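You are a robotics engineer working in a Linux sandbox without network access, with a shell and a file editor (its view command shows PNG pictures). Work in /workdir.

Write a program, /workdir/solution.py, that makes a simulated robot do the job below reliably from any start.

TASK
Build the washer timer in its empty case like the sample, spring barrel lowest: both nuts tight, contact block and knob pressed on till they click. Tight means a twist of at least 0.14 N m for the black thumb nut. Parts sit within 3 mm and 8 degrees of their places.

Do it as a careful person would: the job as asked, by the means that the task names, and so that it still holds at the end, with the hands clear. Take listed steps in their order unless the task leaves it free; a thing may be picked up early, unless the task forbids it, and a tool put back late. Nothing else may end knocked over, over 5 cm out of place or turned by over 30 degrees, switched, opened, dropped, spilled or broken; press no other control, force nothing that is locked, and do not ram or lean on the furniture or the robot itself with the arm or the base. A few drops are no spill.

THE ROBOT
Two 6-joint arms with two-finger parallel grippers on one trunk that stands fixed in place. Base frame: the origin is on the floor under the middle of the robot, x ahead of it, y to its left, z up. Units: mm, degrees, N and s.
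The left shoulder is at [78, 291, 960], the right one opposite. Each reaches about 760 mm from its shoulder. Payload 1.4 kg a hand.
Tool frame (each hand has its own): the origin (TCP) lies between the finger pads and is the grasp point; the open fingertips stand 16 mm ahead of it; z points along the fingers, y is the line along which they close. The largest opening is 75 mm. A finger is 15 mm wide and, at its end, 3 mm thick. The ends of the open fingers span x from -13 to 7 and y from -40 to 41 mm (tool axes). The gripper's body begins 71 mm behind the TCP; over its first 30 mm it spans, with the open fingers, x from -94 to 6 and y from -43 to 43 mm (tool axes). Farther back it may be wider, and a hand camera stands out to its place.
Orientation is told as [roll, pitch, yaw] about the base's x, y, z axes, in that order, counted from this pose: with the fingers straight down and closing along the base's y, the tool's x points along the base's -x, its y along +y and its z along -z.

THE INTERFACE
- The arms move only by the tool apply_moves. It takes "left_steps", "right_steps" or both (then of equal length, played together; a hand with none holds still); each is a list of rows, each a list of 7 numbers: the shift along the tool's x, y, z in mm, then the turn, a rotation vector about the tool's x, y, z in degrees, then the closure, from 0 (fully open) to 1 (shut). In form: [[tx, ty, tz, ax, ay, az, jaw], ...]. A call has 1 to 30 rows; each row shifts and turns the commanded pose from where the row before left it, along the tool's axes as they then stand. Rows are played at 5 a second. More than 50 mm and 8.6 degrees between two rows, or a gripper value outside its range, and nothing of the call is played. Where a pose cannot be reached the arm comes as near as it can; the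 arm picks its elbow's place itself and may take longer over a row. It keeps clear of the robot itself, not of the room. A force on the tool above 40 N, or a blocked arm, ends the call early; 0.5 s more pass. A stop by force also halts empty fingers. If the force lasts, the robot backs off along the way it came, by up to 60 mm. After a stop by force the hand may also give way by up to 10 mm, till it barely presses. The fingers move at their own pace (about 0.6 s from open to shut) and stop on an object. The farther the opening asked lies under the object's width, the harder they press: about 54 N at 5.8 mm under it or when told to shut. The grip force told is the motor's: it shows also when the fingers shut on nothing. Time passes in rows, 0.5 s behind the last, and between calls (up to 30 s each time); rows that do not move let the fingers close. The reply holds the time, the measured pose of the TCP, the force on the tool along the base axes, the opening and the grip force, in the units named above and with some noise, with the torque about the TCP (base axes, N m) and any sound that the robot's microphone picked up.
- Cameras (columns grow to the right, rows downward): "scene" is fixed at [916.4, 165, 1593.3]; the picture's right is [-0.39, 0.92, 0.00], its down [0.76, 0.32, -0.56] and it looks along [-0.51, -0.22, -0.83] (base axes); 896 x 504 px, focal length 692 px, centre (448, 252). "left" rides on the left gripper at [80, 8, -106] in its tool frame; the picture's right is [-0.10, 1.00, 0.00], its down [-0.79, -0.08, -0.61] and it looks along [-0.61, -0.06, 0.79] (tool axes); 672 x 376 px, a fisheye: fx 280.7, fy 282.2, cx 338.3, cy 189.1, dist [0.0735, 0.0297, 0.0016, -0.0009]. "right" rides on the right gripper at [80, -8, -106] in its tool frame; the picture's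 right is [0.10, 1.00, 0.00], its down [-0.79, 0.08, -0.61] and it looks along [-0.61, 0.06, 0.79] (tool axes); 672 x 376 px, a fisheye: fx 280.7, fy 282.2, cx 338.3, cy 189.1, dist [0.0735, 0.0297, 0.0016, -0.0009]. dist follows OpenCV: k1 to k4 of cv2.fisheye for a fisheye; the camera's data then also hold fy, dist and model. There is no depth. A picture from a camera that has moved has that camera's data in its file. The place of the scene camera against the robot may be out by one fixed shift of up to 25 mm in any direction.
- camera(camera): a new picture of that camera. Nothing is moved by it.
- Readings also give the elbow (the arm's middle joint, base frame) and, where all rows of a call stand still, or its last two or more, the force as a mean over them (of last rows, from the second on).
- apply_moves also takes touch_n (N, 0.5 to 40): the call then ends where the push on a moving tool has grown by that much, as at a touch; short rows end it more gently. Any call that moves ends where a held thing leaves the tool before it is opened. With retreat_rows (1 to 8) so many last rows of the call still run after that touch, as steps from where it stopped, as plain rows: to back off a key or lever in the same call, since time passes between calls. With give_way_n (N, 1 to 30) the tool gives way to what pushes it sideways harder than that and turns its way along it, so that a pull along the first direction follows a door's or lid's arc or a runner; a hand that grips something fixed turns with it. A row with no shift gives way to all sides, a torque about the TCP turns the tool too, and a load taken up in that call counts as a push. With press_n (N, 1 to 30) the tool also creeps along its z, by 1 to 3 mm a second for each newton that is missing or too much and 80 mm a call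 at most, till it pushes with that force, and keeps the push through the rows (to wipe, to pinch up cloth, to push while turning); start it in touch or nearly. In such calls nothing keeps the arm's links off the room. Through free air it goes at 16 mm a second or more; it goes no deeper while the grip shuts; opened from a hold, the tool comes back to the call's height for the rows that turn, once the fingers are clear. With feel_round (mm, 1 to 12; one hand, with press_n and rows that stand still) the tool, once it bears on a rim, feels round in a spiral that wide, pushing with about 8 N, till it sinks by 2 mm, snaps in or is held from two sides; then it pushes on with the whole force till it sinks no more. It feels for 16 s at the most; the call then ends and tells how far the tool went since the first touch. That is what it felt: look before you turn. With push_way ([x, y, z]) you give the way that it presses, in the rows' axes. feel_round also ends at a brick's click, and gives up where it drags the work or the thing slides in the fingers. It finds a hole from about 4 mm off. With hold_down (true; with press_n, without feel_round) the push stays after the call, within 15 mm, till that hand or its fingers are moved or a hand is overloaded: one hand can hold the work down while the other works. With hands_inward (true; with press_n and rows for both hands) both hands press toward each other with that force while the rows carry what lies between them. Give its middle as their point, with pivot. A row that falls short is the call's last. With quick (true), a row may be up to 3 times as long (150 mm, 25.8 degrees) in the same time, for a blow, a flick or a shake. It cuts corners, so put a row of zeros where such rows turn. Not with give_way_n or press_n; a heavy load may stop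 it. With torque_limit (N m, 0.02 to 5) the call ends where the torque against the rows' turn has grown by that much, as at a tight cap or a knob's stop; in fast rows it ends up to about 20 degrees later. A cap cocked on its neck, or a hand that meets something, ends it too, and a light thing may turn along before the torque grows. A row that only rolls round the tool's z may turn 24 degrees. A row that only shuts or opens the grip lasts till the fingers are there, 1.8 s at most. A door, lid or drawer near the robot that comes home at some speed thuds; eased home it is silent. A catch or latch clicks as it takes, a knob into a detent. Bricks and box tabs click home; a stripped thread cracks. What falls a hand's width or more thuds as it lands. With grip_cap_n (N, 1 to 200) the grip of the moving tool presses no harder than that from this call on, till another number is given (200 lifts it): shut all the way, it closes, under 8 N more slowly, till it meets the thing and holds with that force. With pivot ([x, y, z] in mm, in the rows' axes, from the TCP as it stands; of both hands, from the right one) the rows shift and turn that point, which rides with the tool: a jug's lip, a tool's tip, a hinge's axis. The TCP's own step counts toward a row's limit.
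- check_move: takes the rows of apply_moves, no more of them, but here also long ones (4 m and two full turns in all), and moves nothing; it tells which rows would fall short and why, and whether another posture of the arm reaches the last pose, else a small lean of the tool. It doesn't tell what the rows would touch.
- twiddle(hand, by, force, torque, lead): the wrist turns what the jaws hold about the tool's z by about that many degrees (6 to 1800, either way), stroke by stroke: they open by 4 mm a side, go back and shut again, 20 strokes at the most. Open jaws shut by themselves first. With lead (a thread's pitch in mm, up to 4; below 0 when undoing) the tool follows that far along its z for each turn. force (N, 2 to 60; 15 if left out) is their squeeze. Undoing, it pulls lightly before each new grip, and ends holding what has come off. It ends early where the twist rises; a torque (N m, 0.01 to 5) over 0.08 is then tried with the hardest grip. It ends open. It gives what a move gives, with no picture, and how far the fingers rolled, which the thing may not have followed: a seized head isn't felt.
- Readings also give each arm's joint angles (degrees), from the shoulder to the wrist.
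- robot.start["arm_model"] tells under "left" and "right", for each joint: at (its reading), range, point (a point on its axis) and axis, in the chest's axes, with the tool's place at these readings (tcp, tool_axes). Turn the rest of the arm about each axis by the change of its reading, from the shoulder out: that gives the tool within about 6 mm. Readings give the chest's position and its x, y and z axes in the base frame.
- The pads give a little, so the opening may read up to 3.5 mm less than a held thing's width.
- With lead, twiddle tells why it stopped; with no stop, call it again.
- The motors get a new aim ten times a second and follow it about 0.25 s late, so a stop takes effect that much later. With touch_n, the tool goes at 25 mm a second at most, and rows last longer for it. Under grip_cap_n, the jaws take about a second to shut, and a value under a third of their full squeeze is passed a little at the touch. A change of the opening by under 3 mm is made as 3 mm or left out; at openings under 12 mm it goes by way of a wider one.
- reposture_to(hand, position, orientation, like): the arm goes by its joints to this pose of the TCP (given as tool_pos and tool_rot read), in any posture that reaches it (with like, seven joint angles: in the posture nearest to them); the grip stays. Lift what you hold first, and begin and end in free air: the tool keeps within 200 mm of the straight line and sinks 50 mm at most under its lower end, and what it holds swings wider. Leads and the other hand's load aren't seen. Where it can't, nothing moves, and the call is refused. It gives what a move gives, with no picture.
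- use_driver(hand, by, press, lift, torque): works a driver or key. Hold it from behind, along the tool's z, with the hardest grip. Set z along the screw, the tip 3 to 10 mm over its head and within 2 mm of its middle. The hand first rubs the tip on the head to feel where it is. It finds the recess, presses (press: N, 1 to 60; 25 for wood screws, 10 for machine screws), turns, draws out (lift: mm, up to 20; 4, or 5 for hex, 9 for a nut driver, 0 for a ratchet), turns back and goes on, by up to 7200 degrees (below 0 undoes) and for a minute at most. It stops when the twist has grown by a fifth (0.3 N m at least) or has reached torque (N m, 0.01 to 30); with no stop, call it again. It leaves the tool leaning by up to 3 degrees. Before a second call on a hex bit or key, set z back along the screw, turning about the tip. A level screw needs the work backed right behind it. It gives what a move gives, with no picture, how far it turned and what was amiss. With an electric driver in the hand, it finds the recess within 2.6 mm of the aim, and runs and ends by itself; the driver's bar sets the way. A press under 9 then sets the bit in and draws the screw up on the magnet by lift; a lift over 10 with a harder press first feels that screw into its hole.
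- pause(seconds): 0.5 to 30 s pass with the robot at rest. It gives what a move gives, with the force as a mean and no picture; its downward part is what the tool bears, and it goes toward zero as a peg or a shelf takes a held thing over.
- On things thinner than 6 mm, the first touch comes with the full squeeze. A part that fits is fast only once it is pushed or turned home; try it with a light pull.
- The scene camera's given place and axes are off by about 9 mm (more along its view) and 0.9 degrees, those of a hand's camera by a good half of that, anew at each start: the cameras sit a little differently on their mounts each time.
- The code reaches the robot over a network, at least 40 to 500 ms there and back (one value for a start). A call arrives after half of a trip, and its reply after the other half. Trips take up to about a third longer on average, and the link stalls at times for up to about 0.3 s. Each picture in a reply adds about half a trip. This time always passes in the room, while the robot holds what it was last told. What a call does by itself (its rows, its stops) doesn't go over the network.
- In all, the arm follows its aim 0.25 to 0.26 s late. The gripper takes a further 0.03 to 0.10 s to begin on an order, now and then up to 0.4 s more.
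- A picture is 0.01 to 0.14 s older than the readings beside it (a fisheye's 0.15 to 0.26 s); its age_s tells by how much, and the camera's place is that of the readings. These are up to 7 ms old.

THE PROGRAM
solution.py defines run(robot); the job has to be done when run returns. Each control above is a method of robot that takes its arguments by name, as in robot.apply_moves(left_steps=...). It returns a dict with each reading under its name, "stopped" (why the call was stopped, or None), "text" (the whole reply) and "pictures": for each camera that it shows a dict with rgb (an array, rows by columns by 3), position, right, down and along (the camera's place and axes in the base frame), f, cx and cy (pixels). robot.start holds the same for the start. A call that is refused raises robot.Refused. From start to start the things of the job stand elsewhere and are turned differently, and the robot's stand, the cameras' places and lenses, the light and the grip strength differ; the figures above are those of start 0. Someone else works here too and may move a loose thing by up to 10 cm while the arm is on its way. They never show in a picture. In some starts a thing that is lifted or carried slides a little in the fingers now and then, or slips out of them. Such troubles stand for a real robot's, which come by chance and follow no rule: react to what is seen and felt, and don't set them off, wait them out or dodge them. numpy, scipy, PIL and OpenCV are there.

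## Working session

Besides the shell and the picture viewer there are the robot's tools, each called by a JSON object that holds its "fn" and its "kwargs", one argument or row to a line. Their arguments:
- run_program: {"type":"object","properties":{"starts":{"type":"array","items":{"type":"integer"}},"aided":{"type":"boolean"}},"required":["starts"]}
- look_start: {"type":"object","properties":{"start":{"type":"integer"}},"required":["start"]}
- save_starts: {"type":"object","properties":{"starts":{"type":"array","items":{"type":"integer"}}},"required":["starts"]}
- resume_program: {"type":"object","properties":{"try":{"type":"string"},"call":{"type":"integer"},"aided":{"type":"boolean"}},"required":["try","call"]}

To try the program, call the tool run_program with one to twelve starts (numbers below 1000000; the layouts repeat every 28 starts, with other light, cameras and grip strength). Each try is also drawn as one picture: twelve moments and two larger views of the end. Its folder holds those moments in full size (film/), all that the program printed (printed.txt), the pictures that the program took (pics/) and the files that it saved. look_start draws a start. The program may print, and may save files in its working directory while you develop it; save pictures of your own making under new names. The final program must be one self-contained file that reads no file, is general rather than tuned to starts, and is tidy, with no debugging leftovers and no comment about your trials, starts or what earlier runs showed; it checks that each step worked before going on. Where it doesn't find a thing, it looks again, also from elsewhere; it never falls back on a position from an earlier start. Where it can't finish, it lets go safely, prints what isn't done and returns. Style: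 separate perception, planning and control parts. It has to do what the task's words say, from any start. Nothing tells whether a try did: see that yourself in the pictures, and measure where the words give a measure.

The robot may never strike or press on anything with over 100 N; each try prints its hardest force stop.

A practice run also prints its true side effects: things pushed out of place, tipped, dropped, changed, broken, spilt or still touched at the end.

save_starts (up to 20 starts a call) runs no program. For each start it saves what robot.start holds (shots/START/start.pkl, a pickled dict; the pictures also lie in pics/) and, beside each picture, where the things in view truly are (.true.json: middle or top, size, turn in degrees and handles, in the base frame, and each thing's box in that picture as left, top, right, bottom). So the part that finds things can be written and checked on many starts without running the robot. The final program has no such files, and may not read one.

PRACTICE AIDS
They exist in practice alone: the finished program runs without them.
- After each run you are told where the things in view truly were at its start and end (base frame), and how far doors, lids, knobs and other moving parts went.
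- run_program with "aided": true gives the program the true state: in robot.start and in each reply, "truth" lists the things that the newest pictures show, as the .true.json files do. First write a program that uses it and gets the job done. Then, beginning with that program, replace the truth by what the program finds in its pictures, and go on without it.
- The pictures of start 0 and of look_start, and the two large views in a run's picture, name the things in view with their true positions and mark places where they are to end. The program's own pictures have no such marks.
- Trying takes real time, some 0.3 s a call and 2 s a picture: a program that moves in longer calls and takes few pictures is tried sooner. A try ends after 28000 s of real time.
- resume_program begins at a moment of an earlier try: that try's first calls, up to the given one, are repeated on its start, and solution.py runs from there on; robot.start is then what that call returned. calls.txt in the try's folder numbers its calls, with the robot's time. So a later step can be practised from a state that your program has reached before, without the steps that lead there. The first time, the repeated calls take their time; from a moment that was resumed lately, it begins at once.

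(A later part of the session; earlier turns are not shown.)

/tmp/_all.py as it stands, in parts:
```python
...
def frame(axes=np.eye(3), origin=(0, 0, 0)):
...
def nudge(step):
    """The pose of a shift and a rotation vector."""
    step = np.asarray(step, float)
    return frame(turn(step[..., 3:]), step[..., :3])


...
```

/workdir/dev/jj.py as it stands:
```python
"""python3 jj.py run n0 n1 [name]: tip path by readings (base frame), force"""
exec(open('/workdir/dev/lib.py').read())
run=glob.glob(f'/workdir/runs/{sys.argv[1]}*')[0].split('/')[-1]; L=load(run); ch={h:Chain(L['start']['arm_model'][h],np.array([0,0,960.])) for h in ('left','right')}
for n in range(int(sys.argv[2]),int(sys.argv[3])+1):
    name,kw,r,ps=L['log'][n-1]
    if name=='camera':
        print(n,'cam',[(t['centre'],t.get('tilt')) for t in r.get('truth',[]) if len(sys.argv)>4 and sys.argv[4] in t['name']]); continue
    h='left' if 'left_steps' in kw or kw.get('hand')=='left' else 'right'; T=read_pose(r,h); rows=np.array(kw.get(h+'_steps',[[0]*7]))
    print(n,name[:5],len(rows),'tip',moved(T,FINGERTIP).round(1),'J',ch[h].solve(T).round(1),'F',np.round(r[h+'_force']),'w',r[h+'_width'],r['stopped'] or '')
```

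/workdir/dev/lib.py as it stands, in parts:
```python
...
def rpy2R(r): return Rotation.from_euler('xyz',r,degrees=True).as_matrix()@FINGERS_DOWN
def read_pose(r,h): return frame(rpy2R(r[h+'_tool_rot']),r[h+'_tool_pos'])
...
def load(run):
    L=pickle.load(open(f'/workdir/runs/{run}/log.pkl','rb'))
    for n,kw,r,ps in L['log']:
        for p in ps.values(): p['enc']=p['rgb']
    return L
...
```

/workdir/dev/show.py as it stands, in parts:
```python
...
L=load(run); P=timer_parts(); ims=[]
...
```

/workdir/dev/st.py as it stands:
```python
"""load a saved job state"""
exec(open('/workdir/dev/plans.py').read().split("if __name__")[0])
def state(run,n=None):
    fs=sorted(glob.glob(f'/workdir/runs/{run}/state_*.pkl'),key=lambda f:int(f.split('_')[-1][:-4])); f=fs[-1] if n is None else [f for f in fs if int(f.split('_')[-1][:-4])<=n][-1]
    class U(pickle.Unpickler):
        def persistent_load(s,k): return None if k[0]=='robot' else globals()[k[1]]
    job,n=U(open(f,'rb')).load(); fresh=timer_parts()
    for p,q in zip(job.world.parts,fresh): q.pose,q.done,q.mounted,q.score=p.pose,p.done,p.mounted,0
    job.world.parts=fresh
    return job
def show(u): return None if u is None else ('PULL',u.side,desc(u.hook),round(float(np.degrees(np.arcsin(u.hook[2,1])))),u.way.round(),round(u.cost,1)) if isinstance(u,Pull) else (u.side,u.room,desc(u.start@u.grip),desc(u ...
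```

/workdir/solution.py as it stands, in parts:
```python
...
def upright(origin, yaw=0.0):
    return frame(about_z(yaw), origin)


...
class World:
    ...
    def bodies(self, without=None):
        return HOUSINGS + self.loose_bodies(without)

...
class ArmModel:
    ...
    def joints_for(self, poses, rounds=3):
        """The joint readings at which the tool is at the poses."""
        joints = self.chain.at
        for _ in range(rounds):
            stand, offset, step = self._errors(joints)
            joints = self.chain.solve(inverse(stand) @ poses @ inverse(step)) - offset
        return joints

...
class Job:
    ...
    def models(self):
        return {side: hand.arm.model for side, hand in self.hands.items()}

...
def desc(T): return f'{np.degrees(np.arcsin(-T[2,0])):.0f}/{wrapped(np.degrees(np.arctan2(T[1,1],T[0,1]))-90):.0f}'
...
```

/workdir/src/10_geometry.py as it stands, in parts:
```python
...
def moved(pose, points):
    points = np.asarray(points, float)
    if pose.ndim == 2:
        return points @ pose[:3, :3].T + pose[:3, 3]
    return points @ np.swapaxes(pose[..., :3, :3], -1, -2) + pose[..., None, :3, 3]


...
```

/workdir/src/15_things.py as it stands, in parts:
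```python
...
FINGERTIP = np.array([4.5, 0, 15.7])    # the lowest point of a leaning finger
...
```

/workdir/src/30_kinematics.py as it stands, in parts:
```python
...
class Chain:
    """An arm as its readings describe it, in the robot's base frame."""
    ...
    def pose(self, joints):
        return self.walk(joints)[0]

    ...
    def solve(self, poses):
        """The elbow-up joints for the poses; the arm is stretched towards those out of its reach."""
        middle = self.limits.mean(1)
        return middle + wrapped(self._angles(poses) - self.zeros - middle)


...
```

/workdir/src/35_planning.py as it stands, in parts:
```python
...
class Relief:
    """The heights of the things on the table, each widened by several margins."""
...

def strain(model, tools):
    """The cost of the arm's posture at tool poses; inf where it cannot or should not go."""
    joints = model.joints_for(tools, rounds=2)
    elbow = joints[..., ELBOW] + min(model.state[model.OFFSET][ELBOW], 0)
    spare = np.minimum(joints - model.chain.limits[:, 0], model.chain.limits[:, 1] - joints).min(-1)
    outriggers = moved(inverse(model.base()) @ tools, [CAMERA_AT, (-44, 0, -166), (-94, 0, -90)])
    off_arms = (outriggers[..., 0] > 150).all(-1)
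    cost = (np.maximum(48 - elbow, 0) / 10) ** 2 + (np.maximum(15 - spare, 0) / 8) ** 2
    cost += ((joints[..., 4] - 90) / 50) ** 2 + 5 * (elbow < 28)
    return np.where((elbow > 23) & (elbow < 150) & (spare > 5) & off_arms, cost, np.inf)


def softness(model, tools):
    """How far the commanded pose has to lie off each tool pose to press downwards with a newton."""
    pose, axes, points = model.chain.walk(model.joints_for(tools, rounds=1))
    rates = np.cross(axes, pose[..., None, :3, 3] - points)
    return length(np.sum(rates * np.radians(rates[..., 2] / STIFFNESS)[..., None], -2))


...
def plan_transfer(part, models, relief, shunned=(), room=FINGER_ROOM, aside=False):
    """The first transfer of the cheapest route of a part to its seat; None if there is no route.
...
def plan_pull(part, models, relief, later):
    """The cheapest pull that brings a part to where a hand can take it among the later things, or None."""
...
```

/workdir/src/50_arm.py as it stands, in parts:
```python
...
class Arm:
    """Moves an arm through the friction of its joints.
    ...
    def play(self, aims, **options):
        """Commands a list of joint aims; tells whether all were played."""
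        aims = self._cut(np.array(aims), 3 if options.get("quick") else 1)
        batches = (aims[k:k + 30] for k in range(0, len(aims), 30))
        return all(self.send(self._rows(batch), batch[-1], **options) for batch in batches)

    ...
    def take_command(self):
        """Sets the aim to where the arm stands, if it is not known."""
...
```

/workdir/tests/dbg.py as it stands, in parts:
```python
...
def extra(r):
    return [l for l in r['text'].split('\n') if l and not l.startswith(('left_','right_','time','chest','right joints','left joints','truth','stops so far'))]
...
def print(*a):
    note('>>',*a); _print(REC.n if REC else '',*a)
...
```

```bash
cd /workdir/dev && awk -F'|' '$1>=234 && $1<=248' ../runs/027_start70/notes.txt | cut -c1-170; python3 show.py 027_start70 237 245 248 249 254 260 --full --scale 0.9 --cols 2 2>&1 | tail -3; cat ../src/50_arm.py
```

```text
234|500      cam 0.77/798 s6 [-0.6 0.1 -0.7]
234|500 survey top p[-107.0 -195.0 10.0]0.42 thumb[-87.0 254.0 0.0]0.48 thumb[71.0 -73.0 0.0]0.36 knob[-27.0 227.0 0.0]0.80
235|520 == thumb nut left 31 [71.0 -73.0 0.0] 50/-95 [-140.0 20.0 0.0] 50/-75 4.5
237|528   short [-0.1 -0.6 3.5 -0.6 -0.1 -0.2]
239|531   short [-0.1 2.4 -5.2 3.2 -0.2 -0.2]
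242|534      cam 0.60/522 s5 [-2.0 0.2 -0.5]
242|534    sight 0.38 [1.0 -1.0 0.0]
242|534    fit 0.75/69 sink 0.3 [0.1 -0.5 0.0] [72.1 -74.5 0.0] lean 0
243|536   short [-0.1 -1.4 3.6 -1.5 -0.3 0.0]
245|538   short [0.0 1.4 -3.3 1.7 0.0 -0.3]
248|541      cam surprised 0.24/398 s314
    s=L['shots'][n]; name,kw,r,ps=L['log'][s['at']]
      ~~~~~~~~~~^^^
KeyError: 237
# ======================================================================================
# Control: one arm with its gripper and camera
# ======================================================================================

class Trouble(Exception):
    """A step did not go as planned."""


def read_pose(reply, side):
    axes = Rotation.from_euler("xyz", reply[f"{side}_tool_rot"], degrees=True).as_matrix()
    return frame(axes @ FINGERS_DOWN, reply[f"{side}_tool_pos"])


class Arm:
    """Moves an arm through the friction of its joints.

    A joint trails its aim by a lag that depends on the way it runs and on its load. The aims are set that
    much ahead, and the lags are learnt from where the joints come to rest.
    """
    LAG = np.array([0.6, 0.15, 0.62, 0.74, 0.85, 0.82])
    LAG_PER_LOAD = np.array([0, 1.1, 0.37, 1.7, 0, 0])
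    SAG_PER_LOAD = np.array([0, 0.2, 0.15, 0, 0, 0])
    FLEX = np.array([0.08, 0.07, 0.04, 0.15, 0.08, 0.13])     # reading ahead of the link, per degree of lag
    PLAY = np.array([0.17, 0, 0, 0, 0.08, 0])                 # the same, by backlash

    def __init__(self, robot, side):
        start = robot.start
        self.robot, self.side = robot, side
        self.chain = Chain(start["arm_model"][side], np.round(start["chest position"], -1))
        self.model = None
        self.told_mount = inverse(read_pose(start, side)) @ Picture(start["pictures"][side]).told
        self.mount = self.told_mount
        self.lag = np.array([-self.LAG, self.LAG])
        self.closure = 0.0
        self.aim = None
        self.clicked = False    # the last sound of a push fit was that of going home
        self._read(start)

    # -- readings

    def _set_joints(self, read):
        lag = np.zeros(6) if self.aim is None else self.aim - read
        self.read_joints = read
        self.joints = read - self.FLEX * lag - self.PLAY * np.tanh(lag / 0.12)

    def _read(self, reply):
        self._set_joints(self.chain.solve(read_pose(reply, self.side)))
        self.reply, self.opening = reply, reply[f"{self.side}_width"]
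        for sound in re.findall(r"\b(snap|click|pop)", reply["text"].partition("heard:")[2].partition("\n")[0]):
            self.clicked = sound != "pop"

    @property
    def tool(self):
        return self.model.tool(self.joints)

    def miss(self, goal, point=FINGERTIP):
        """From a point of the tool to where it would be at the goal."""
        return moved(goal, point) - moved(self.tool, point)

    # -- commands

    def _ask(self, control, **arguments):
        try:
            return getattr(self.robot, control)(**arguments)
        except self.robot.Refused as refusal:
            raise Trouble(f"the {self.side} arm refuses: {refusal}") from refusal

    def _rows(self, aims):
        poses = self.chain.pose(np.vstack([self.aim, aims]))
        return step_of(inverse(poses[:-1]) @ poses[1:])

    def _cut(self, aims, longest):
        """The aims with more put in between wherever a row would be too long."""
        for _ in range(4):
            rows = self._rows(aims)
            cuts = 1 + (np.maximum(length(rows[:, :3]) / 48, length(rows[:, 3:]) / 8.3) / longest).astype(int)
            aims = np.vstack([np.linspace(a, b, n + 1)[1:] for a, b, n in zip([self.aim, *aims], aims, cuts)])
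        return aims

    def send(self, steps, aim, **options):
        """Plays steps of the commanded pose, which end at the aim (None if that is not known)."""
        rows = [[*map(float, step), self.closure] for step in steps]
        reply = self._ask("apply_moves", **{f"{self.side}_steps": rows}, **options)
        self.aim = None if reply["stopped"] or "out of reach" in reply["text"] else aim
        self._read(reply)
        return self.aim is not None

    def play(self, aims, **options):
        """Commands a list of joint aims; tells whether all were played."""
        aims = self._cut(np.array(aims), 3 if options.get("quick") else 1)
        batches = (aims[k:k + 30] for k in range(0, len(aims), 30))
        return all(self.send(self._rows(batch), batch[-1], **options) for batch in batches)

    def lags(self, joints):
        """The lags of the joints in a posture, as they run backwards and as they run forwards."""
        load = self.chain.loads(joints)
        return self.lag + self.SAG_PER_LOAD * load + np.outer((-1, 1), self.LAG_PER_LOAD * np.abs(load))

    def take_command(self):
        """Sets the aim to where the arm stands, if it is not known."""
        if self.aim is None:
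            aim = self.joints + self.lags(self.joints).mean(0)
            pose = self.chain.pose(aim)
            angles = Rotation.from_matrix(pose[:3, :3] @ FINGERS_DOWN).as_euler("xyz", degrees=True)
            reply = self._ask("reposture_to", hand=self.side, position=pose[:3, 3].tolist(),
                              orientation=angles.tolist(), like=np.insert(aim, 2, 0).tolist())
            self.aim = aim
            self._read(reply)

    def aims_for(self, path):
        """The aims that run the joints along a path, and the way in which each joint runs last."""
        self.take_command()
        aims, before, way = [], self.joints, np.zeros(6)
        lag = np.clip(self.aim - self.joints, *self.lags(self.joints))
        for joints in path:
            running = np.abs(joints - before) > 0.03
            way = np.where(running, np.sign(joints - before), way)
            lag = np.where(running, np.where(way < 0, *self.lags(joints)), lag)
            if not aims and np.abs(before + lag - self.aim).max() > 0.3:
                aims.append(before + lag)
            aims.append(joints + lag)
            before = np.where(running, joints, before)
        return np.array(aims), way

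    def follow(self, path, free=True, **options):
        """Runs the joints along a path; free says that nothing should be in the way."""
        path = np.clip(path, *(self.chain.limits + (2.5, -2.5)).T)
        for _ in range(3):
            start, (aims, way) = self.joints, self.aims_for(path)
            done = self.play([*aims, aims[-1]], **options)
            short = path[-1] - self.joints
            if not free:
                return done
            if done and np.abs(short).max() < 2.5:
                lesson = np.clip(short, -0.6, 0.6) * (way * (path[-1] - start) > 0.6)
                self.lag += lesson * np.where([way < 0, way > 0], 0.4, 0.1)
                return True
            note("  short", short)  #DBG
            self.aim = None
            if self.reply["stopped"]:
                break
            path = path[length(path - self.joints).argmin():]
        raise Trouble(f"the {self.side} arm did not get where it was sent")

    def line(self, goal, pace):
        """Joints along the straight way to a tool pose, slowing down towards its end."""
        step = step_of(inverse(self.tool) @ goal)
        count = int(np.ceil(max(length(step[:3]), 4 * length(step[3:])) / pace)) + 1
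        share = 1 - np.linspace(1, 0, count + 1)[1:] ** 1.4
        return self.model.joints_for(between(self.tool, goal, share))

    def glide(self, goal, pace=12.0, **options):
        return self.follow(self.line(goal, pace), **options)

    def lift(self, height, **options):
        """Goes straight up with the three joints that cannot sway the hand sideways."""
        path = self.line(raised(self.tool, height), pace=15)
        self.follow(np.where(PITCHING, path, self.joints), **options)

    def swing(self, joints, rise=None):
        """Goes to a posture through free air; rise tells for tool poses how much higher they have to be."""
        count = int(np.ceil(np.abs(joints - self.joints).max() / 5.5)) + 2
        share = (1 - np.cos(np.linspace(0, np.pi, count + 1)[1:, None])) / 2
        path = self.joints + share * (joints - self.joints)
        if rise is not None:
            apart = np.abs(np.arange(count) - np.arange(count)[:, None])
            for _ in range(2):
                tools = self.model.tool(path)
                lever = length((tools[:, :3, 3] - self.model.shoulder_at)[:, :2])
                path[:, SHOULDER] -= np.degrees((rise(tools) - 15 * np.maximum(apart - 1, 0)).max(1) / lever)
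        self.follow(np.vstack([path, joints]))

    def rates(self, point):
        """How a point of the tool moves per degree of each joint, one row a joint."""
        poses = self.model.tool(self.joints + np.vstack([np.zeros(6), 0.01 * np.eye(6)]))
        places = moved(poses, [point])[:, 0]
        return (places[1:] - places[0]) / 0.01

    def downward(self):
        """The steps of the joints that lower the tool by a millimetre."""
        here, lower = self.model.joints_for(raised(self.tool, np.array([[0], [-1]])))
        return (lower - here) * PITCHING

    def deepen(self, depth):
        """Goes on downwards from the last aim."""
        self.take_command()
        self.play(self.aim + np.outer([depth / 2, depth, depth], self.downward()))

    def settle(self, point, height):
        """Goes on downwards where a point of the tool has stopped short of a height."""
        for _ in range(2):
            over = moved(self.tool, point)[2] - height
            if over > 1.2:
                note(f"  deepen {over:.1f}")  #DBG
                self.deepen(min(over + 0.5, 6))

    def dip(self, point, target, depth, may_roll=False):
        """Brings a point of the tool to a target close by and then straight down.

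        The base joint is too coarse for this, so the wrist makes the sideways step.
        """
        rates, miss = self.rates(point), target - moved(self.tool, point)
        axes = self.chain.walk(self.joints)[1] @ self.model.stand[:3, :3].T
        across = axes[SHOULDER]
        used = [1, 2, 3]
        if may_roll and abs(rates[5] @ across) > max(0.35, abs(miss @ across) / 5):
            used.append(5)
        elif abs(miss @ across) > 0.5:
            used.append(4)
        over, down = np.zeros(6), self.downward()
        over[used] = (*miss, 0) @ np.linalg.pinv(np.c_[rates, axes @ across][used])
        path = [over * (share, share, share, share, 1, 1) for share in (0.3, 0.7)]
        path += [over + down * step for step in np.linspace(0, depth, 2 + int(depth / 2.5))]
        self.follow(self.joints + path, free=False)

    def load(self, point, force):
        """The lags with which the joints press a point of the tool with a force."""
        return np.degrees(self.rates(point) @ force) / STIFFNESS * (1 + self.FLEX)

    def choose_opening(self, opening):
        """Sets the opening that the fingers take during the next move."""
        self.closure = float(np.clip(1 - opening / FULL_OPENING, 0, 1))

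    def set_opening(self, opening, **options):
        self.choose_opening(opening)
        self.send(np.zeros((1, 6)), self.aim, **options)

    # -- the camera

    def snap(self):
        """A picture of the hand's camera."""
        picture = Picture(self.robot.camera(camera=self.side)["pictures"][self.side])
        self._set_joints(self.chain.solve(picture.told @ inverse(self.told_mount)))
        picture.joints, picture.opening = self.joints, self.opening
        return picture

    def pose_picture(self, picture):
        picture.pose = self.model.tool(picture.joints) @ self.mount
        picture.hidden[:] = 0
        picture.hide_hand(self.mount, picture.opening)

    def camera_doubt(self, joints):
        to_camera = adjoint(inverse(self.mount))
        return to_camera @ self.model.doubt_at(joints) @ to_camera.T

    def learn(self, picture, fit, jolt=0.0):
        to_camera = adjoint(inverse(self.mount))
        information = to_camera.T @ fit.information @ to_camera
        self.model.learn(picture.joints, fit.pose @ inverse(self.mount), information, jolt)
        picture.pose = self.model.tool(picture.joints) @ self.mount
```

```bash
cd /workdir/dev && python3 show.py 027_start70 242 248 254 260 --full --scale 0.95 --cols 2 2>&1 | tail -3; python3 jj.py 027_start70 236 255 nut | cut -c1-220
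```

```text
    s=L['shots'][n]; name,kw,r,ps=L['log'][s['at']]
      ~~~~~~~~~~^^^
KeyError: 248
236 repos 1 tip [ 219.7  531.8 1026.3] J [-55.4  -5.3  95.1  70.4  90.   -0.4] F [-1.  0. -1.] w 75.0 
237 apply 30 tip [703.5 105.4 804.4] J [ 10.5  81.1  20.7  35.   58.6 -30.4] F [-0.  0.  1.] w 24.8 
238 repos 1 tip [698.2 108.1 791.7] J [ 10.4  81.4  22.   35.1  58.7 -30.5] F [-2.  1. -0.] w 24.8 
239 apply 4 tip [695.3 112.7 790.6] J [ 10.1  77.9  29.1  31.7  58.9 -30.1] F [-2. -1. -2.] w 24.8 
240 repos 1 tip [696.9 109.7 795.6] J [ 10.3  77.4  29.4  31.1  58.9 -30.2] F [-1. -0. -0.] w 24.8 
241 apply 4 tip [700.4 112.4 795.1] J [ 10.   80.5  23.2  34.4  58.7 -30.5] F [-0. -1.  0.] w 24.8 
242 cam [([347.0, 225.0, 744.0], 0), ([692.0, 106.0, 744.0], 0)]
243 apply 6 tip [704.6 112.7 758.2] J [  9.9  86.5  19.5  31.9  58.7 -30.7] F [-0.  0.  2.] w 24.8 
244 repos 1 tip [703.6 110.5 758.8] J [ 10.1  85.8  20.8  31.2  58.7 -30.6] F [ 2. -0. -0.] w 24.8 
245 apply 3 tip [697.4 111.4 752.5] J [ 10.1  83.6  26.2  29.1  58.7 -30.2] F [ 1. -1. -2.] w 24.8 
246 repos 1 tip [696.6 112.5 752. ] J [ 10.   83.1  27.3  28.7  58.6 -30.2] F [-2.  0. -0.] w 24.8 
247 apply 3 tip [693.9 108.9 744.9] J [ 10.4  85.5  23.6  31.   58.7 -30.3] F [-5.  0.  1.] w 24.8 
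248 cam [([347.0, 225.0, 744.0], 0), ([692.0, 106.0, 744.0], 0)]
249 cam [([347.0, 225.0, 744.0], 0), ([692.0, 106.0, 744.0], 0)]
250 apply 15 tip [689.7 107.1 749.9] J [  8.3  83.5  29.9  25.1  49.  -31. ] F [-7.  1. -0.] w 24.8 stopped in row 8 (left hand): the arm was blocked (hand on something outside); the commanded pose is now the measured on
251 repos 1 tip [700.6 106.7 763.6] J [  8.1  83.   29.2  23.2  48.9 -30.9] F [ 3. -0.  2.] w 24.8 
252 apply 3 tip [691.1 108.4 751.4] J [  8.1  82.6  31.6  23.6  48.9 -31. ] F [-4.  1.  1.] w 24.8 
253 apply 3 tip [693.2 108.2 752.6] J [  8.1  83.3  30.   24.2  48.9 -31. ] F [-6. -0.  0.] w 24.8 
254 cam [([347.0, 225.0, 744.0], 0), ([687.0, 102.0, 744.0], 0)]
255 apply 6 tip [692.7 107.5 792.9] J [  8.2  78.5  30.8  28.   48.9 -31. ] F [ 0. -0. -1.] w 24.8 
```

View /workdir/v/a.png

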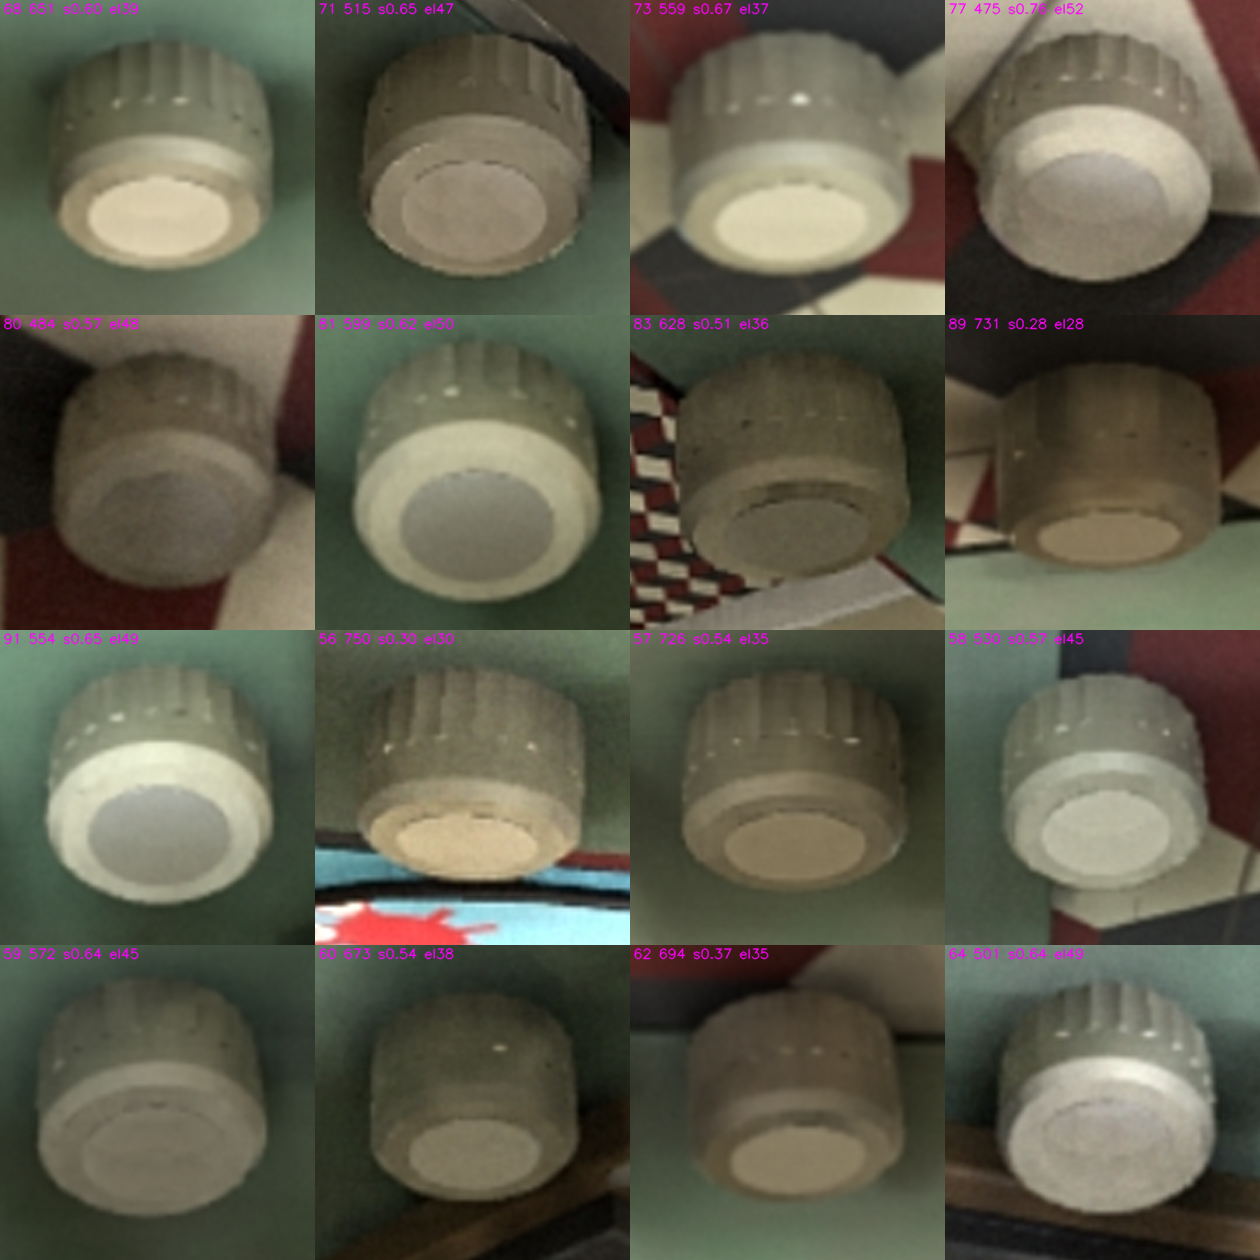

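```bash
cd /workdir/dev && python3 show.py 027_start70 242 249 254 260 --full --scale 0.95 --cols 2 2>&1 | tail -3; cat ../src/30_kinematics.py | sed -n 1,95p; cat > cmd.py <<'E'
exec(open('/workdir/dev/lib.py').read())
run=sys.argv[1]; L=load(run); st=L['start']
ch={s:Chain(st['arm_model'][s],np.round(st['chest position'],-1)) for s in ('left','right')}
C={}
for i,(name,kw,r,ps) in enumerate(L['log']):
    if name=='reposture_to': s=kw['hand']; C[s]=frame(rpy2R(kw['orientation']),kw['position'])
    elif name=='apply_moves':
        s='left' if 'left_steps' in kw else 'right'
        if C.get(s) is None: continue
        for row in kw[s+'_steps']: C[s]=C[s]@nudge(row[:6])
        if r['stopped']: C[s]=None; continue
    else: continue
    if int(sys.argv[2])<=i+1<=int(sys.argv[3]):
        a=ch[s].solve(C[s]); j=ch[s].solve(read_pose(r,s)); J=np.delete(r[s+'_joint angles'],2)
        print(i+1,name[:5],'aim',a.round(1),'lag',(a-j).round(1),'read-solve',(J-j).round(1),extra(r) if 0 else '')
E
python3 cmd.py 027_start70 234 257
```

```text
# ======================================================================================
# Planning: the arms' kinematics
# ======================================================================================

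REAL_JOINTS = [0, 1, 3, 4, 5, 6]    # of the seven that the readings list
SHOULDER, ELBOW = 1, 2
PITCHING = np.array([False, True, True, True, False, False])     # the joints with level, parallel axes
STIFFNESS = np.array([1400.0, 1400, 1400, 175, 175, 175])        # N mm per degree that a joint trails its aim


class Chain:
    """An arm as its readings describe it, in the robot's base frame."""

    def __init__(self, model, chest):
        self.at = np.array(model["at"])[REAL_JOINTS]
        self.limits = np.array(model["range"])[REAL_JOINTS]
        self.points = np.array(model["point"])[REAL_JOINTS] + chest
        self.axes = unit(np.array(model["axis"])[REAL_JOINTS])
        tool = Rotation.from_matrix(np.array(model["tool_axes"]).T).as_matrix()
        self.tool = frame(tool, np.array(model["tcp"]) + chest)

        wrist = self.points[4] + self.axes[4] * (self.axes[4] @ (self.points[5] - self.points[4]))
        self.wrist, self.roll_axis = moved(inverse(self.tool), wrist), self.axes[5] @ tool
        plane = np.cross(self.axes[1], UP) + 1j * UP
        shoulder, upper, lower, link = np.diff([*self.points[:4], wrist], axis=0) @ plane
        self.links = shoulder, abs(upper), abs(lower), link / (self.axes[4] @ plane)
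        self.zeros = self._angles(self.tool) - self.at

    def walk(self, joints):
        """The tool's pose, and the axis and a point of each joint."""
        turns = turn((joints - self.at)[..., None] * self.axes)
        links = frame(turns, self.points - (turns @ self.points[..., None])[..., 0])
        pose, axes, points = np.broadcast_to(np.eye(4), joints.shape[:-1] + (4, 4)), [], []
        for k in range(6):
            axes.append(pose[..., :3, :3] @ self.axes[k])
            points.append(pose[..., :3, :3] @ self.points[k] + pose[..., :3, 3])
            pose = pose @ links[..., k, :, :]
        return pose @ self.tool, np.stack(axes, -2), np.stack(points, -2)

    def pose(self, joints):
        return self.walk(joints)[0]

    def loads(self, joints):
        """How the hand's weight turns each joint; 1 for a level lever of 300 mm."""
        pose, axes, points = self.walk(joints)
        return np.cross(axes, moved(pose, [(-44, 0, -120)]) - points)[..., 2] / 300

    def _angles(self, poses):
        """Each joint's angle, counted from a zero of the arm's geometry."""
        roll_axis = poses[..., :3, :3] @ self.roll_axis
        wrist = poses[..., :3, :3] @ self.wrist + poses[..., :3, 3] - self.points[0]
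        outward = unit(wrist * (1, 1, 0))
        pitch_axis = np.cross(UP, outward)
        swing_axis = unit(np.cross(pitch_axis, roll_axis))

        def in_plane(vector):
            return np.sum(vector * outward, -1) + 1j * vector[..., 2]

        def about(axis, first, second):
            return np.arctan2(np.sum(axis * np.cross(first, second), -1), np.sum(first * second, -1))

        shoulder, upper, lower, link = self.links
        span = in_plane(wrist) - link * in_plane(swing_axis) - shoulder
        bend = np.arccos(np.clip((np.abs(span) ** 2 - upper ** 2 - lower ** 2) / (2 * upper * lower), -1, 0.995))
        rise = np.angle(span) - np.angle(upper + lower * np.exp(-1j * bend))
        return np.degrees(np.stack([
            np.arctan2(outward[..., 1], outward[..., 0]) * np.sign(self.axes[0, 2]), -rise, bend,
            rise - bend - np.angle(in_plane(swing_axis)), about(swing_axis, pitch_axis, roll_axis),
            about(roll_axis, swing_axis, poses[..., :3, 0])], -1))

    def solve(self, poses):
        """The elbow-up joints for the poses; the arm is stretched towards those out of its reach."""
        middle = self.limits.mean(1)
        return middle + wrapped(self._angles(poses) - self.zeros - middle)


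class ArmModel:
    """Where the fingers truly are for given joint readings; learnt from the hand's pictures.

    The state holds a step of the arm's stand, an offset for each joint, the sag of four joints under
    the hand's weight, a step of the tool, and a last step that is forgotten as the arm moves on.
    """
    STAND, OFFSET, SAG, TOOL, LOCAL = slice(0, 6), slice(6, 12), slice(12, 16), slice(16, 22), slice(22, 28)
    LOCAL_DOUBT = spread(0.9, 0.25)

    def __init__(self, chain, stand):
        self.chain = chain
        self.shoulder = frame(origin=chain.points[1])
        self.stand, self.shoulder_at = stand, moved(stand, chain.points[0])
        self.state = np.zeros(28)
        self.doubt = np.diag(np.r_[[20] * 3, [1.5] * 3, 1, 1, 1.5, 3, 3, 3, [1.5] * 4, [1.5] * 3, [0.6] * 3,
                                   np.zeros(6)] ** 2)
        self.doubt[self.LOCAL, self.LOCAL] = self.LOCAL_DOUBT
        self.seen_at = None

235 apply aim [-55.4  -6.   95.8  70.9  90.8   0.9] lag [-0.4 -1.   0.4  1.   0.6  1. ] read-solve [-0.1 -0.  -0.   0.   0.   0. ] 
236 repos aim [-55.2  -5.3  94.7  70.   90.2  -0.1] lag [ 0.2  0.  -0.4 -0.4  0.2  0.3] read-solve [-0.  -0.   0.1 -0.1  0.  -0. ] 
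237 apply aim [ 10.9  82.3  23.1  33.3  57.9 -31.2] lag [ 0.4  1.2  2.4 -1.7 -0.7 -0.8] read-solve [-0.   0.1 -0.2  0.1  0.1  0.1] 
238 repos aim [ 10.4  80.6  20.5  35.2  58.9 -30.2] lag [-0.  -0.8 -1.5  0.1  0.2  0.3] read-solve [ 0.  -0.   0.1 -0.  -0.1 -0. ] 
239 apply aim [  9.5  77.7  25.   33.3  59.6 -29.6] lag [-0.6 -0.2 -4.1  1.6  0.7  0.6] read-solve [-0.  -0.1  0.4 -0.2 -0.   0. ] 
240 repos aim [ 10.4  77.6  29.2  31.4  58.9 -30.2] lag [ 0.   0.2 -0.2  0.2  0.1  0. ] read-solve [-0.  -0.   0.1 -0.   0.  -0. ] 
241 apply aim [  9.5  82.3  23.1  35.8  57.9 -31.2] lag [-0.4  1.7 -0.1  1.4 -0.7 -0.7] read-solve [ 0.  -0.   0.1 -0.1  0.  -0. ] 
243 apply aim [  9.4  87.   22.2  29.5  57.8 -31.3] lag [-0.5  0.5  2.7 -2.5 -0.9 -0.7] read-solve [-0.   0.1 -0.2  0.1 -0.  -0. ] 
244 repos aim [ 10.2  86.1  19.5  32.3  59.  -30.5] lag [ 0.1  0.2 -1.3  1.1  0.3  0.1] read-solve [-0.   0.4 -0.8  0.5  0.   0. ] 
245 apply aim [ 10.2  82.4  23.9  29.5  59.  -29.7] lag [ 0.1 -1.2 -2.3  0.3  0.3  0.5] read-solve [-0.   0.1 -0.1  0.1  0.  -0. ] 
246 repos aim [ 10.   83.3  26.3  29.1  58.7 -30.2] lag [ 0.   0.2 -0.9  0.4  0.   0. ] read-solve [-0.  -0.2  0.5 -0.3 -0.   0. ] 
247 apply aim [ 10.7  87.   22.2  32.1  57.8 -31.3] lag [ 0.4  1.5 -1.3  1.2 -0.8 -1. ] read-solve [ 0.   0.   0.  -0.1 -0.1  0. ] 
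251 repos aim [  8.3  83.   29.8  25.2  49.1 -30.9] lag [0.2 0.  0.6 1.9 0.2 0. ] read-solve [-0.   0.  -0.  -0.   0.1  0. ] 
252 apply aim [  8.3  83.7  29.8  24.5  49.1 -30.9] lag [ 0.2  1.1 -1.8  0.9  0.2  0.1] read-solve [-0.  -0.1  0.2 -0.2  0.1  0.1] 
253 apply aim [  8.3  84.4  29.6  23.9  49.1 -30.9] lag [ 0.2  1.1 -0.4 -0.3  0.2  0.1] read-solve [-0.  -0.1  0.3 -0.2  0.1  0.1] 
255 apply aim [  8.3  77.4  27.7  30.2  49.1 -30.9] lag [ 0.1 -1.1 -3.1  2.2  0.2  0. ] read-solve [-0.1 -0.1  0.1 -0.1  0.1  0.1] 
256 apply aim [ 14.7  73.4  36.4  20.4  67.3 -41.8] lag [ 0.4 -2.6  1.3 -1.5  0.8 -0.7] read-solve [-0.  -0.1  0.  -0.  -0.1 -0.1] 
```

View /workdir/v/a.png

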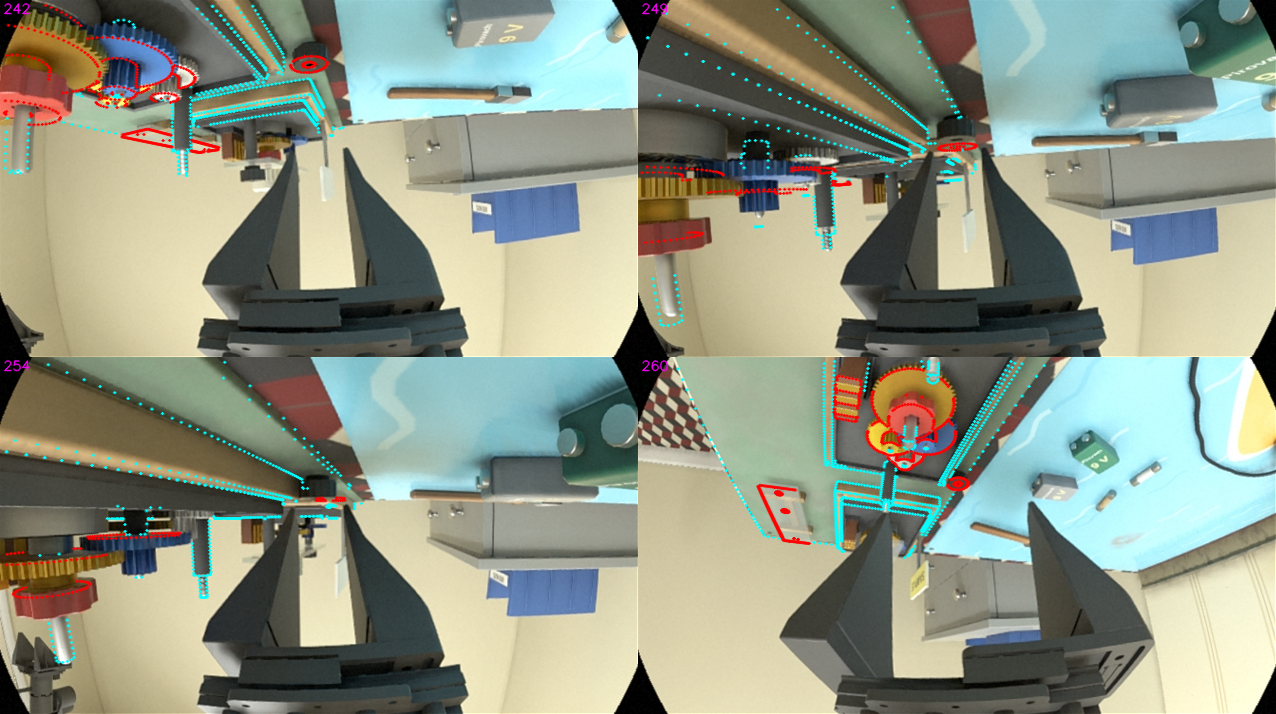

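```bash
cd /workdir && cp solution.py /tmp/solution_027.py && cat src/10_geometry.py src/15_things.py src/20_tracking.py src/30_kinematics.py src/50_arm.py > solution.py && cat >> solution.py <<'E'
def note(*a): pass
def run(robot):
    np.set_printoptions(suppress=True,precision=1,linewidth=200)
    arm=Arm(robot,'left')
    arm.take_command()
    def go(name,aim,still=1,n=4):
        aim=np.array(aim,float)
        arm.play([*np.linspace(arm.aim,aim,n+1)[1:]]+[aim]*still)
        J=np.delete(arm.reply['left_joint angles'],2)
        if arm.aim is None: print(name,'LOST',arm.reply['text'][:200]); arm.take_command(); return
        print(name,aim,'lag',aim-J,'tip miss',moved(arm.chain.pose(aim),FINGERTIP)-moved(arm.chain.pose(J),FINGERTIP))
    base=np.array([10,60,24,35,59,-30.])
    go('out',base,n=20)
    go('hold',base,5,1)
    for rep in range(2):
        for d in (-4,0,4,8,16,8,4,0,-4,-8,0):
            go(f'd{d}',base+d*np.array([0,-.5,1,-.5,0,0]))
        go('down',base+(0,6,0,0,0,0)); go('up',base); go('hold',base,5,1)
        arm.aim=None; arm.take_command(); print('repos',arm.aim,arm.aim-arm.read_joints)
E
```

```text
(no output)
```

{"fn": "run_program", "kwargs": {
  "starts": [14],
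  "aided": true
}}

```text
start 14: the program ran to its end; ended at 62 s after 33 calls; force stops 0; side effects: none; picture: runs/028_start14/film.png
truly, at the start (base frame, mm): spring barrel middle [566.0, -27.0, 746.0], turned -26.0 degrees; white gear middle [379.0, 159.0, 745.0], turned 115.0 degrees; yellow gear middle [468.0, 31.0, 745.0], turned 158.0 degrees; blue gear middle [361.0, 308.0, 744.0], turned 31.0 degrees; brass gear middle [467.0, 190.0, 743.0], turned -54.0 degrees; switch cam middle [384.0, 369.0, 739.0], turned 34.0 degrees; timer top plate middle [651.0, -105.0, 750.0], turned -45.0 degrees; contact block middle [448.0, 341.0, 744.0], turned -73.0 degrees; black thumb nut middle [347.0, 225.0, 744.0], turned -43.0 degrees; black thumb nut middle [692.0, 106.0, 744.0], turned -129.0 degrees; timer knob middle [410.0, 250.0, 747.0], turned 22.0 degrees
truly, at the end (base frame, mm): spring barrel middle [566.0, -27.0, 746.0], turned -26.0 degrees; white gear middle [379.0, 159.0, 745.0], turned 115.0 degrees; yellow gear middle [468.0, 31.0, 745.0], turned 158.0 degrees; blue gear middle [361.0, 308.0, 744.0], turned 31.0 degrees; brass gear middle [467.0, 190.0, 743.0], turned -54.0 degrees; switch cam middle [384.0, 369.0, 739.0], turned 34.0 degrees; timer top plate middle [651.0, -105.0, 750.0], turned -45.0 degrees; contact block middle [448.0, 341.0, 744.0], turned -73.0 degrees; black thumb nut middle [347.0, 225.0, 744.0], turned -43.0 degrees; black thumb nut middle [692.0, 106.0, 744.0], turned -129.0 degrees; timer knob middle [410.0, 250.0, 747.0], turned 22.0 degrees; block battery middle [742.0, 190.0, 744.0], turned 145.0 degrees; block battery middle [699.0, 233.0, 744.0], turned 125.0 degrees; dusting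 brush middle [854.0, 121.0, 741.0], turned 35.0 degrees; cartridge fuse middle [805.0, 253.0, 741.0], turned -25.0 degrees; cartridge fuse middle [762.0, 296.0, 741.0], turned -45.0 degrees
40.  27.  59. -30.] lag [-0.2 -2.1  0.9 -1.4 -0.6 -0.6] tip miss [ 0.5  0.9 21.9]
d8 [ 10.  56.  32.  31.  59. -30.] lag [-0.2  0.2 -0.7  0.7 -0.6 -0.6] tip miss [-0.5  1.1  1.2]
d4 [ 10.  58.  28.  33.  59. -30.] lag [-0.2  0.8  0.2  0.4 -0.6 -0.6] tip miss [ -0.3   1.  -11.6]
d0 [ 10.  60.  24.  35.  59. -30.] lag [-0.2  0.8  1.1 -0.2 -0.6 -0.6] tip miss [  0.4   0.9 -16.3]
d-4 [ 10.  62.  20.  37.  59. -30.] lag [-0.2  1.3 -0.6  0.6 -0.6 -0.6] tip miss [  0.6   0.9 -12. ]
d-8 [ 10.  64.  16.  39.  59. -30.] lag [-0.2  2.7 -3.5  2.2 -0.6 -0.6] tip miss [  0.7   0.9 -12.1]
d0 [ 10.  60.  24.  35.  59. -30.] lag [-0.2  0.1 -0.5 -0.6 -0.6 -0.6] tip miss [2.4 0.6 5.1]
down [ 10.  66.  24.  35.  59. -30.] lag [-0.1  2.6 -1.8  0.2 -0.6 -0.6] tip miss [  2.7  -0.7 -16.8]
up [ 10.  60.  24.  35.  59. -30.] lag [-0.2 -1.1 -1.8  0.3 -0.6 -0.6] tip miss [ 0.8  0.9 25.6]
hold [ 10.  60.  24.  35.  59. -30.] lag [-0.2 -1.1 -1.8  0.3 -0.6 -0.6] tip miss [ 0.8  0.9 25.6]
repos [ 10.4  61.   25.1  35.   59.8 -29.4] [ 0.   0.6 -2.   1.   0.1 -0. ]
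d-4 [ 10.  62.  20.  37.  59. -30.] lag [-0.2 -0.6  1.5  0.  -0.6 -0.6] tip miss [-2.1  1.4 -3.8]
d0 [ 10.  60.  24.  35.  59. -30.] lag [-0.2 -2.1  1.2 -1.7 -0.6 -0.6] tip miss [ 1.3  0.8 21.2]
d4 [ 10.  58.  28.  33.  59. -30.] lag [-0.2 -2.4  1.4 -1.5 -0.6 -0.6] tip miss [ 0.1  1.  22.4]
d8 [ 10.  56.  32.  31.  59. -30.] lag [-0.1 -2.5  1.3 -1.3 -0.6 -0.5] tip miss [-1.  -0.1 23.5]
d16 [ 10.  52.  40.  27.  59. -30.] lag [-0.2 -2.9  2.  -1.7 -0.6 -0.5] tip miss [-1.5  1.2 23.6]
d8 [ 10.  56.  32.  31.  59. -30.] lag [-0.1 -0.1 -1.2  1.1 -0.6 -0.5] tip miss [-1.5 -0.   7. ]
d4 [ 10.  58.  28.  33.  59. -30.] lag [-0.1  0.8 -1.5  1.4 -0.6 -0.5] tip miss [-1.1 -0.1 -2.1]
d0 [ 10.  60.  24.  35.  59. -30.] lag [-0.1  1.6 -2.1  1.6 -0.6 -0.5] tip miss [-0.2 -0.2 -7.5]
d-4 [ 10.  62.  20.  37.  59. -30.] lag [-0.1  1.9 -1.8  1.5 -0.6 -0.5] tip miss [ -0.2  -0.2 -13. ]
d-8 [ 10.  64.  16.  39.  59. -30.] lag [-0.1  3.1 -4.4  2.7 -0.6 -0.6] tip miss [  0.4  -0.3 -11.7]
d0 [ 10.  60.  24.  35.  59. -30.] lag [-0.1  0.3  0.8 -0.1 -0.6 -0.5] tip miss [-0.6 -0.2 -8.7]
down [ 10.  66.  24.  35.  59. -30.] lag [-0.1  2.7 -2.5  0.6 -0.6 -0.5] tip miss [  2.8  -0.8 -14.1]
up [ 10.  60.  24.  35.  59. -30.] lag [-0.2 -1.1 -2.2  0.8 -0.6 -0.5] tip miss [-0.   0.9 26.9]
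hold [ 10.  60.  24.  35.  59. -30.] lag [-0.2 -1.  -2.2  0.8 -0.6 -0.5] tip miss [ 0.   0.9 25.8]
repos [ 10.4  60.8  26.   34.1  59.7 -29.4] [ 0.1 -1.   2.  -1.   0.2  0. ]
```

```bash
cd /workdir/dev && cp /tmp/solution_027.py ../solution.py && cat > c14b.py <<'E'
exec(open('st.py').read())
job=state('027_start70',240); W=job.world; models=job.models()
for q in W.parts[:7]: q.pose=q.seat; q.mounted=True
p=[q for q in W.parts if q.name=='thumb nut' and q.pose[0,3]>60][0]
print(p.pose[:3,3],models['left'].shoulder_at,models['left'].state[6:12])
src=open('/workdir/src/35_planning.py').read()
for lim in (23,18,12):
    exec(src[src.index('def strain'):src.index('def softness')].replace('elbow > 23',f'elbow > {lim}'))
    for x in (72,70,68,66):
        p.pose=upright((x,-73.5,0)); rel=Relief(W.bodies(p),p)
        out=[]
        for room in (12,4.5,-2):
            t=plan_transfer(p,models,rel,(),room)
            out.append(None if t is None else (desc(t.start@t.grip),round(t.cost),round(models['left'].joints_for(t.start@t.grip)[2])))
        u=plan_pull(p,models,rel,rel)
        print(lim,x,out,show(u),None if u is None else round(models['left'].joints_for(u.hook)[2]))
E
time python3 c14b.py
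```

```text
[ 72.01 -74.     0.  ] [-226.27  503.46  181.1 ] [ 0.17 -1.28 -0.05 -1.35  2.14  2.79]
23 72 [None, None, ('50/-95', 26, 26)] ('PULL', 'left', '47/-100', 16, array([15., 83.,  0.]), np.float64(32.2)) 39
23 70 [None, None, None] ('PULL', 'left', '47/-100', 16, array([19., 54.,  0.]), np.float64(32.1)) 41
23 68 [None, None, None] None None
23 66 [None, None, None] None None
18 72 [None, None, ('50/-95', 26, 26)] ('PULL', 'left', '47/-100', 16, array([15., 83.,  0.]), np.float64(32.2)) 39
18 70 [None, None, None] ('PULL', 'left', '47/-100', 16, array([19., 54.,  0.]), np.float64(32.1)) 41
18 68 [None, None, None] None None
18 66 [None, None, None] None None
12 72 [None, None, ('50/-95', 26, 26)] ('PULL', 'left', '47/-100', 16, array([15., 83.,  0.]), np.float64(32.2)) 39
12 70 [None, None, None] ('PULL', 'left', '47/-100', 16, array([19., 54.,  0.]), np.float64(32.1)) 41
12 68 [None, None, None] None None
12 66 [None, None, None] None None
real	0m24.093s
user	0m23.201s
sys	0m0.491s
```

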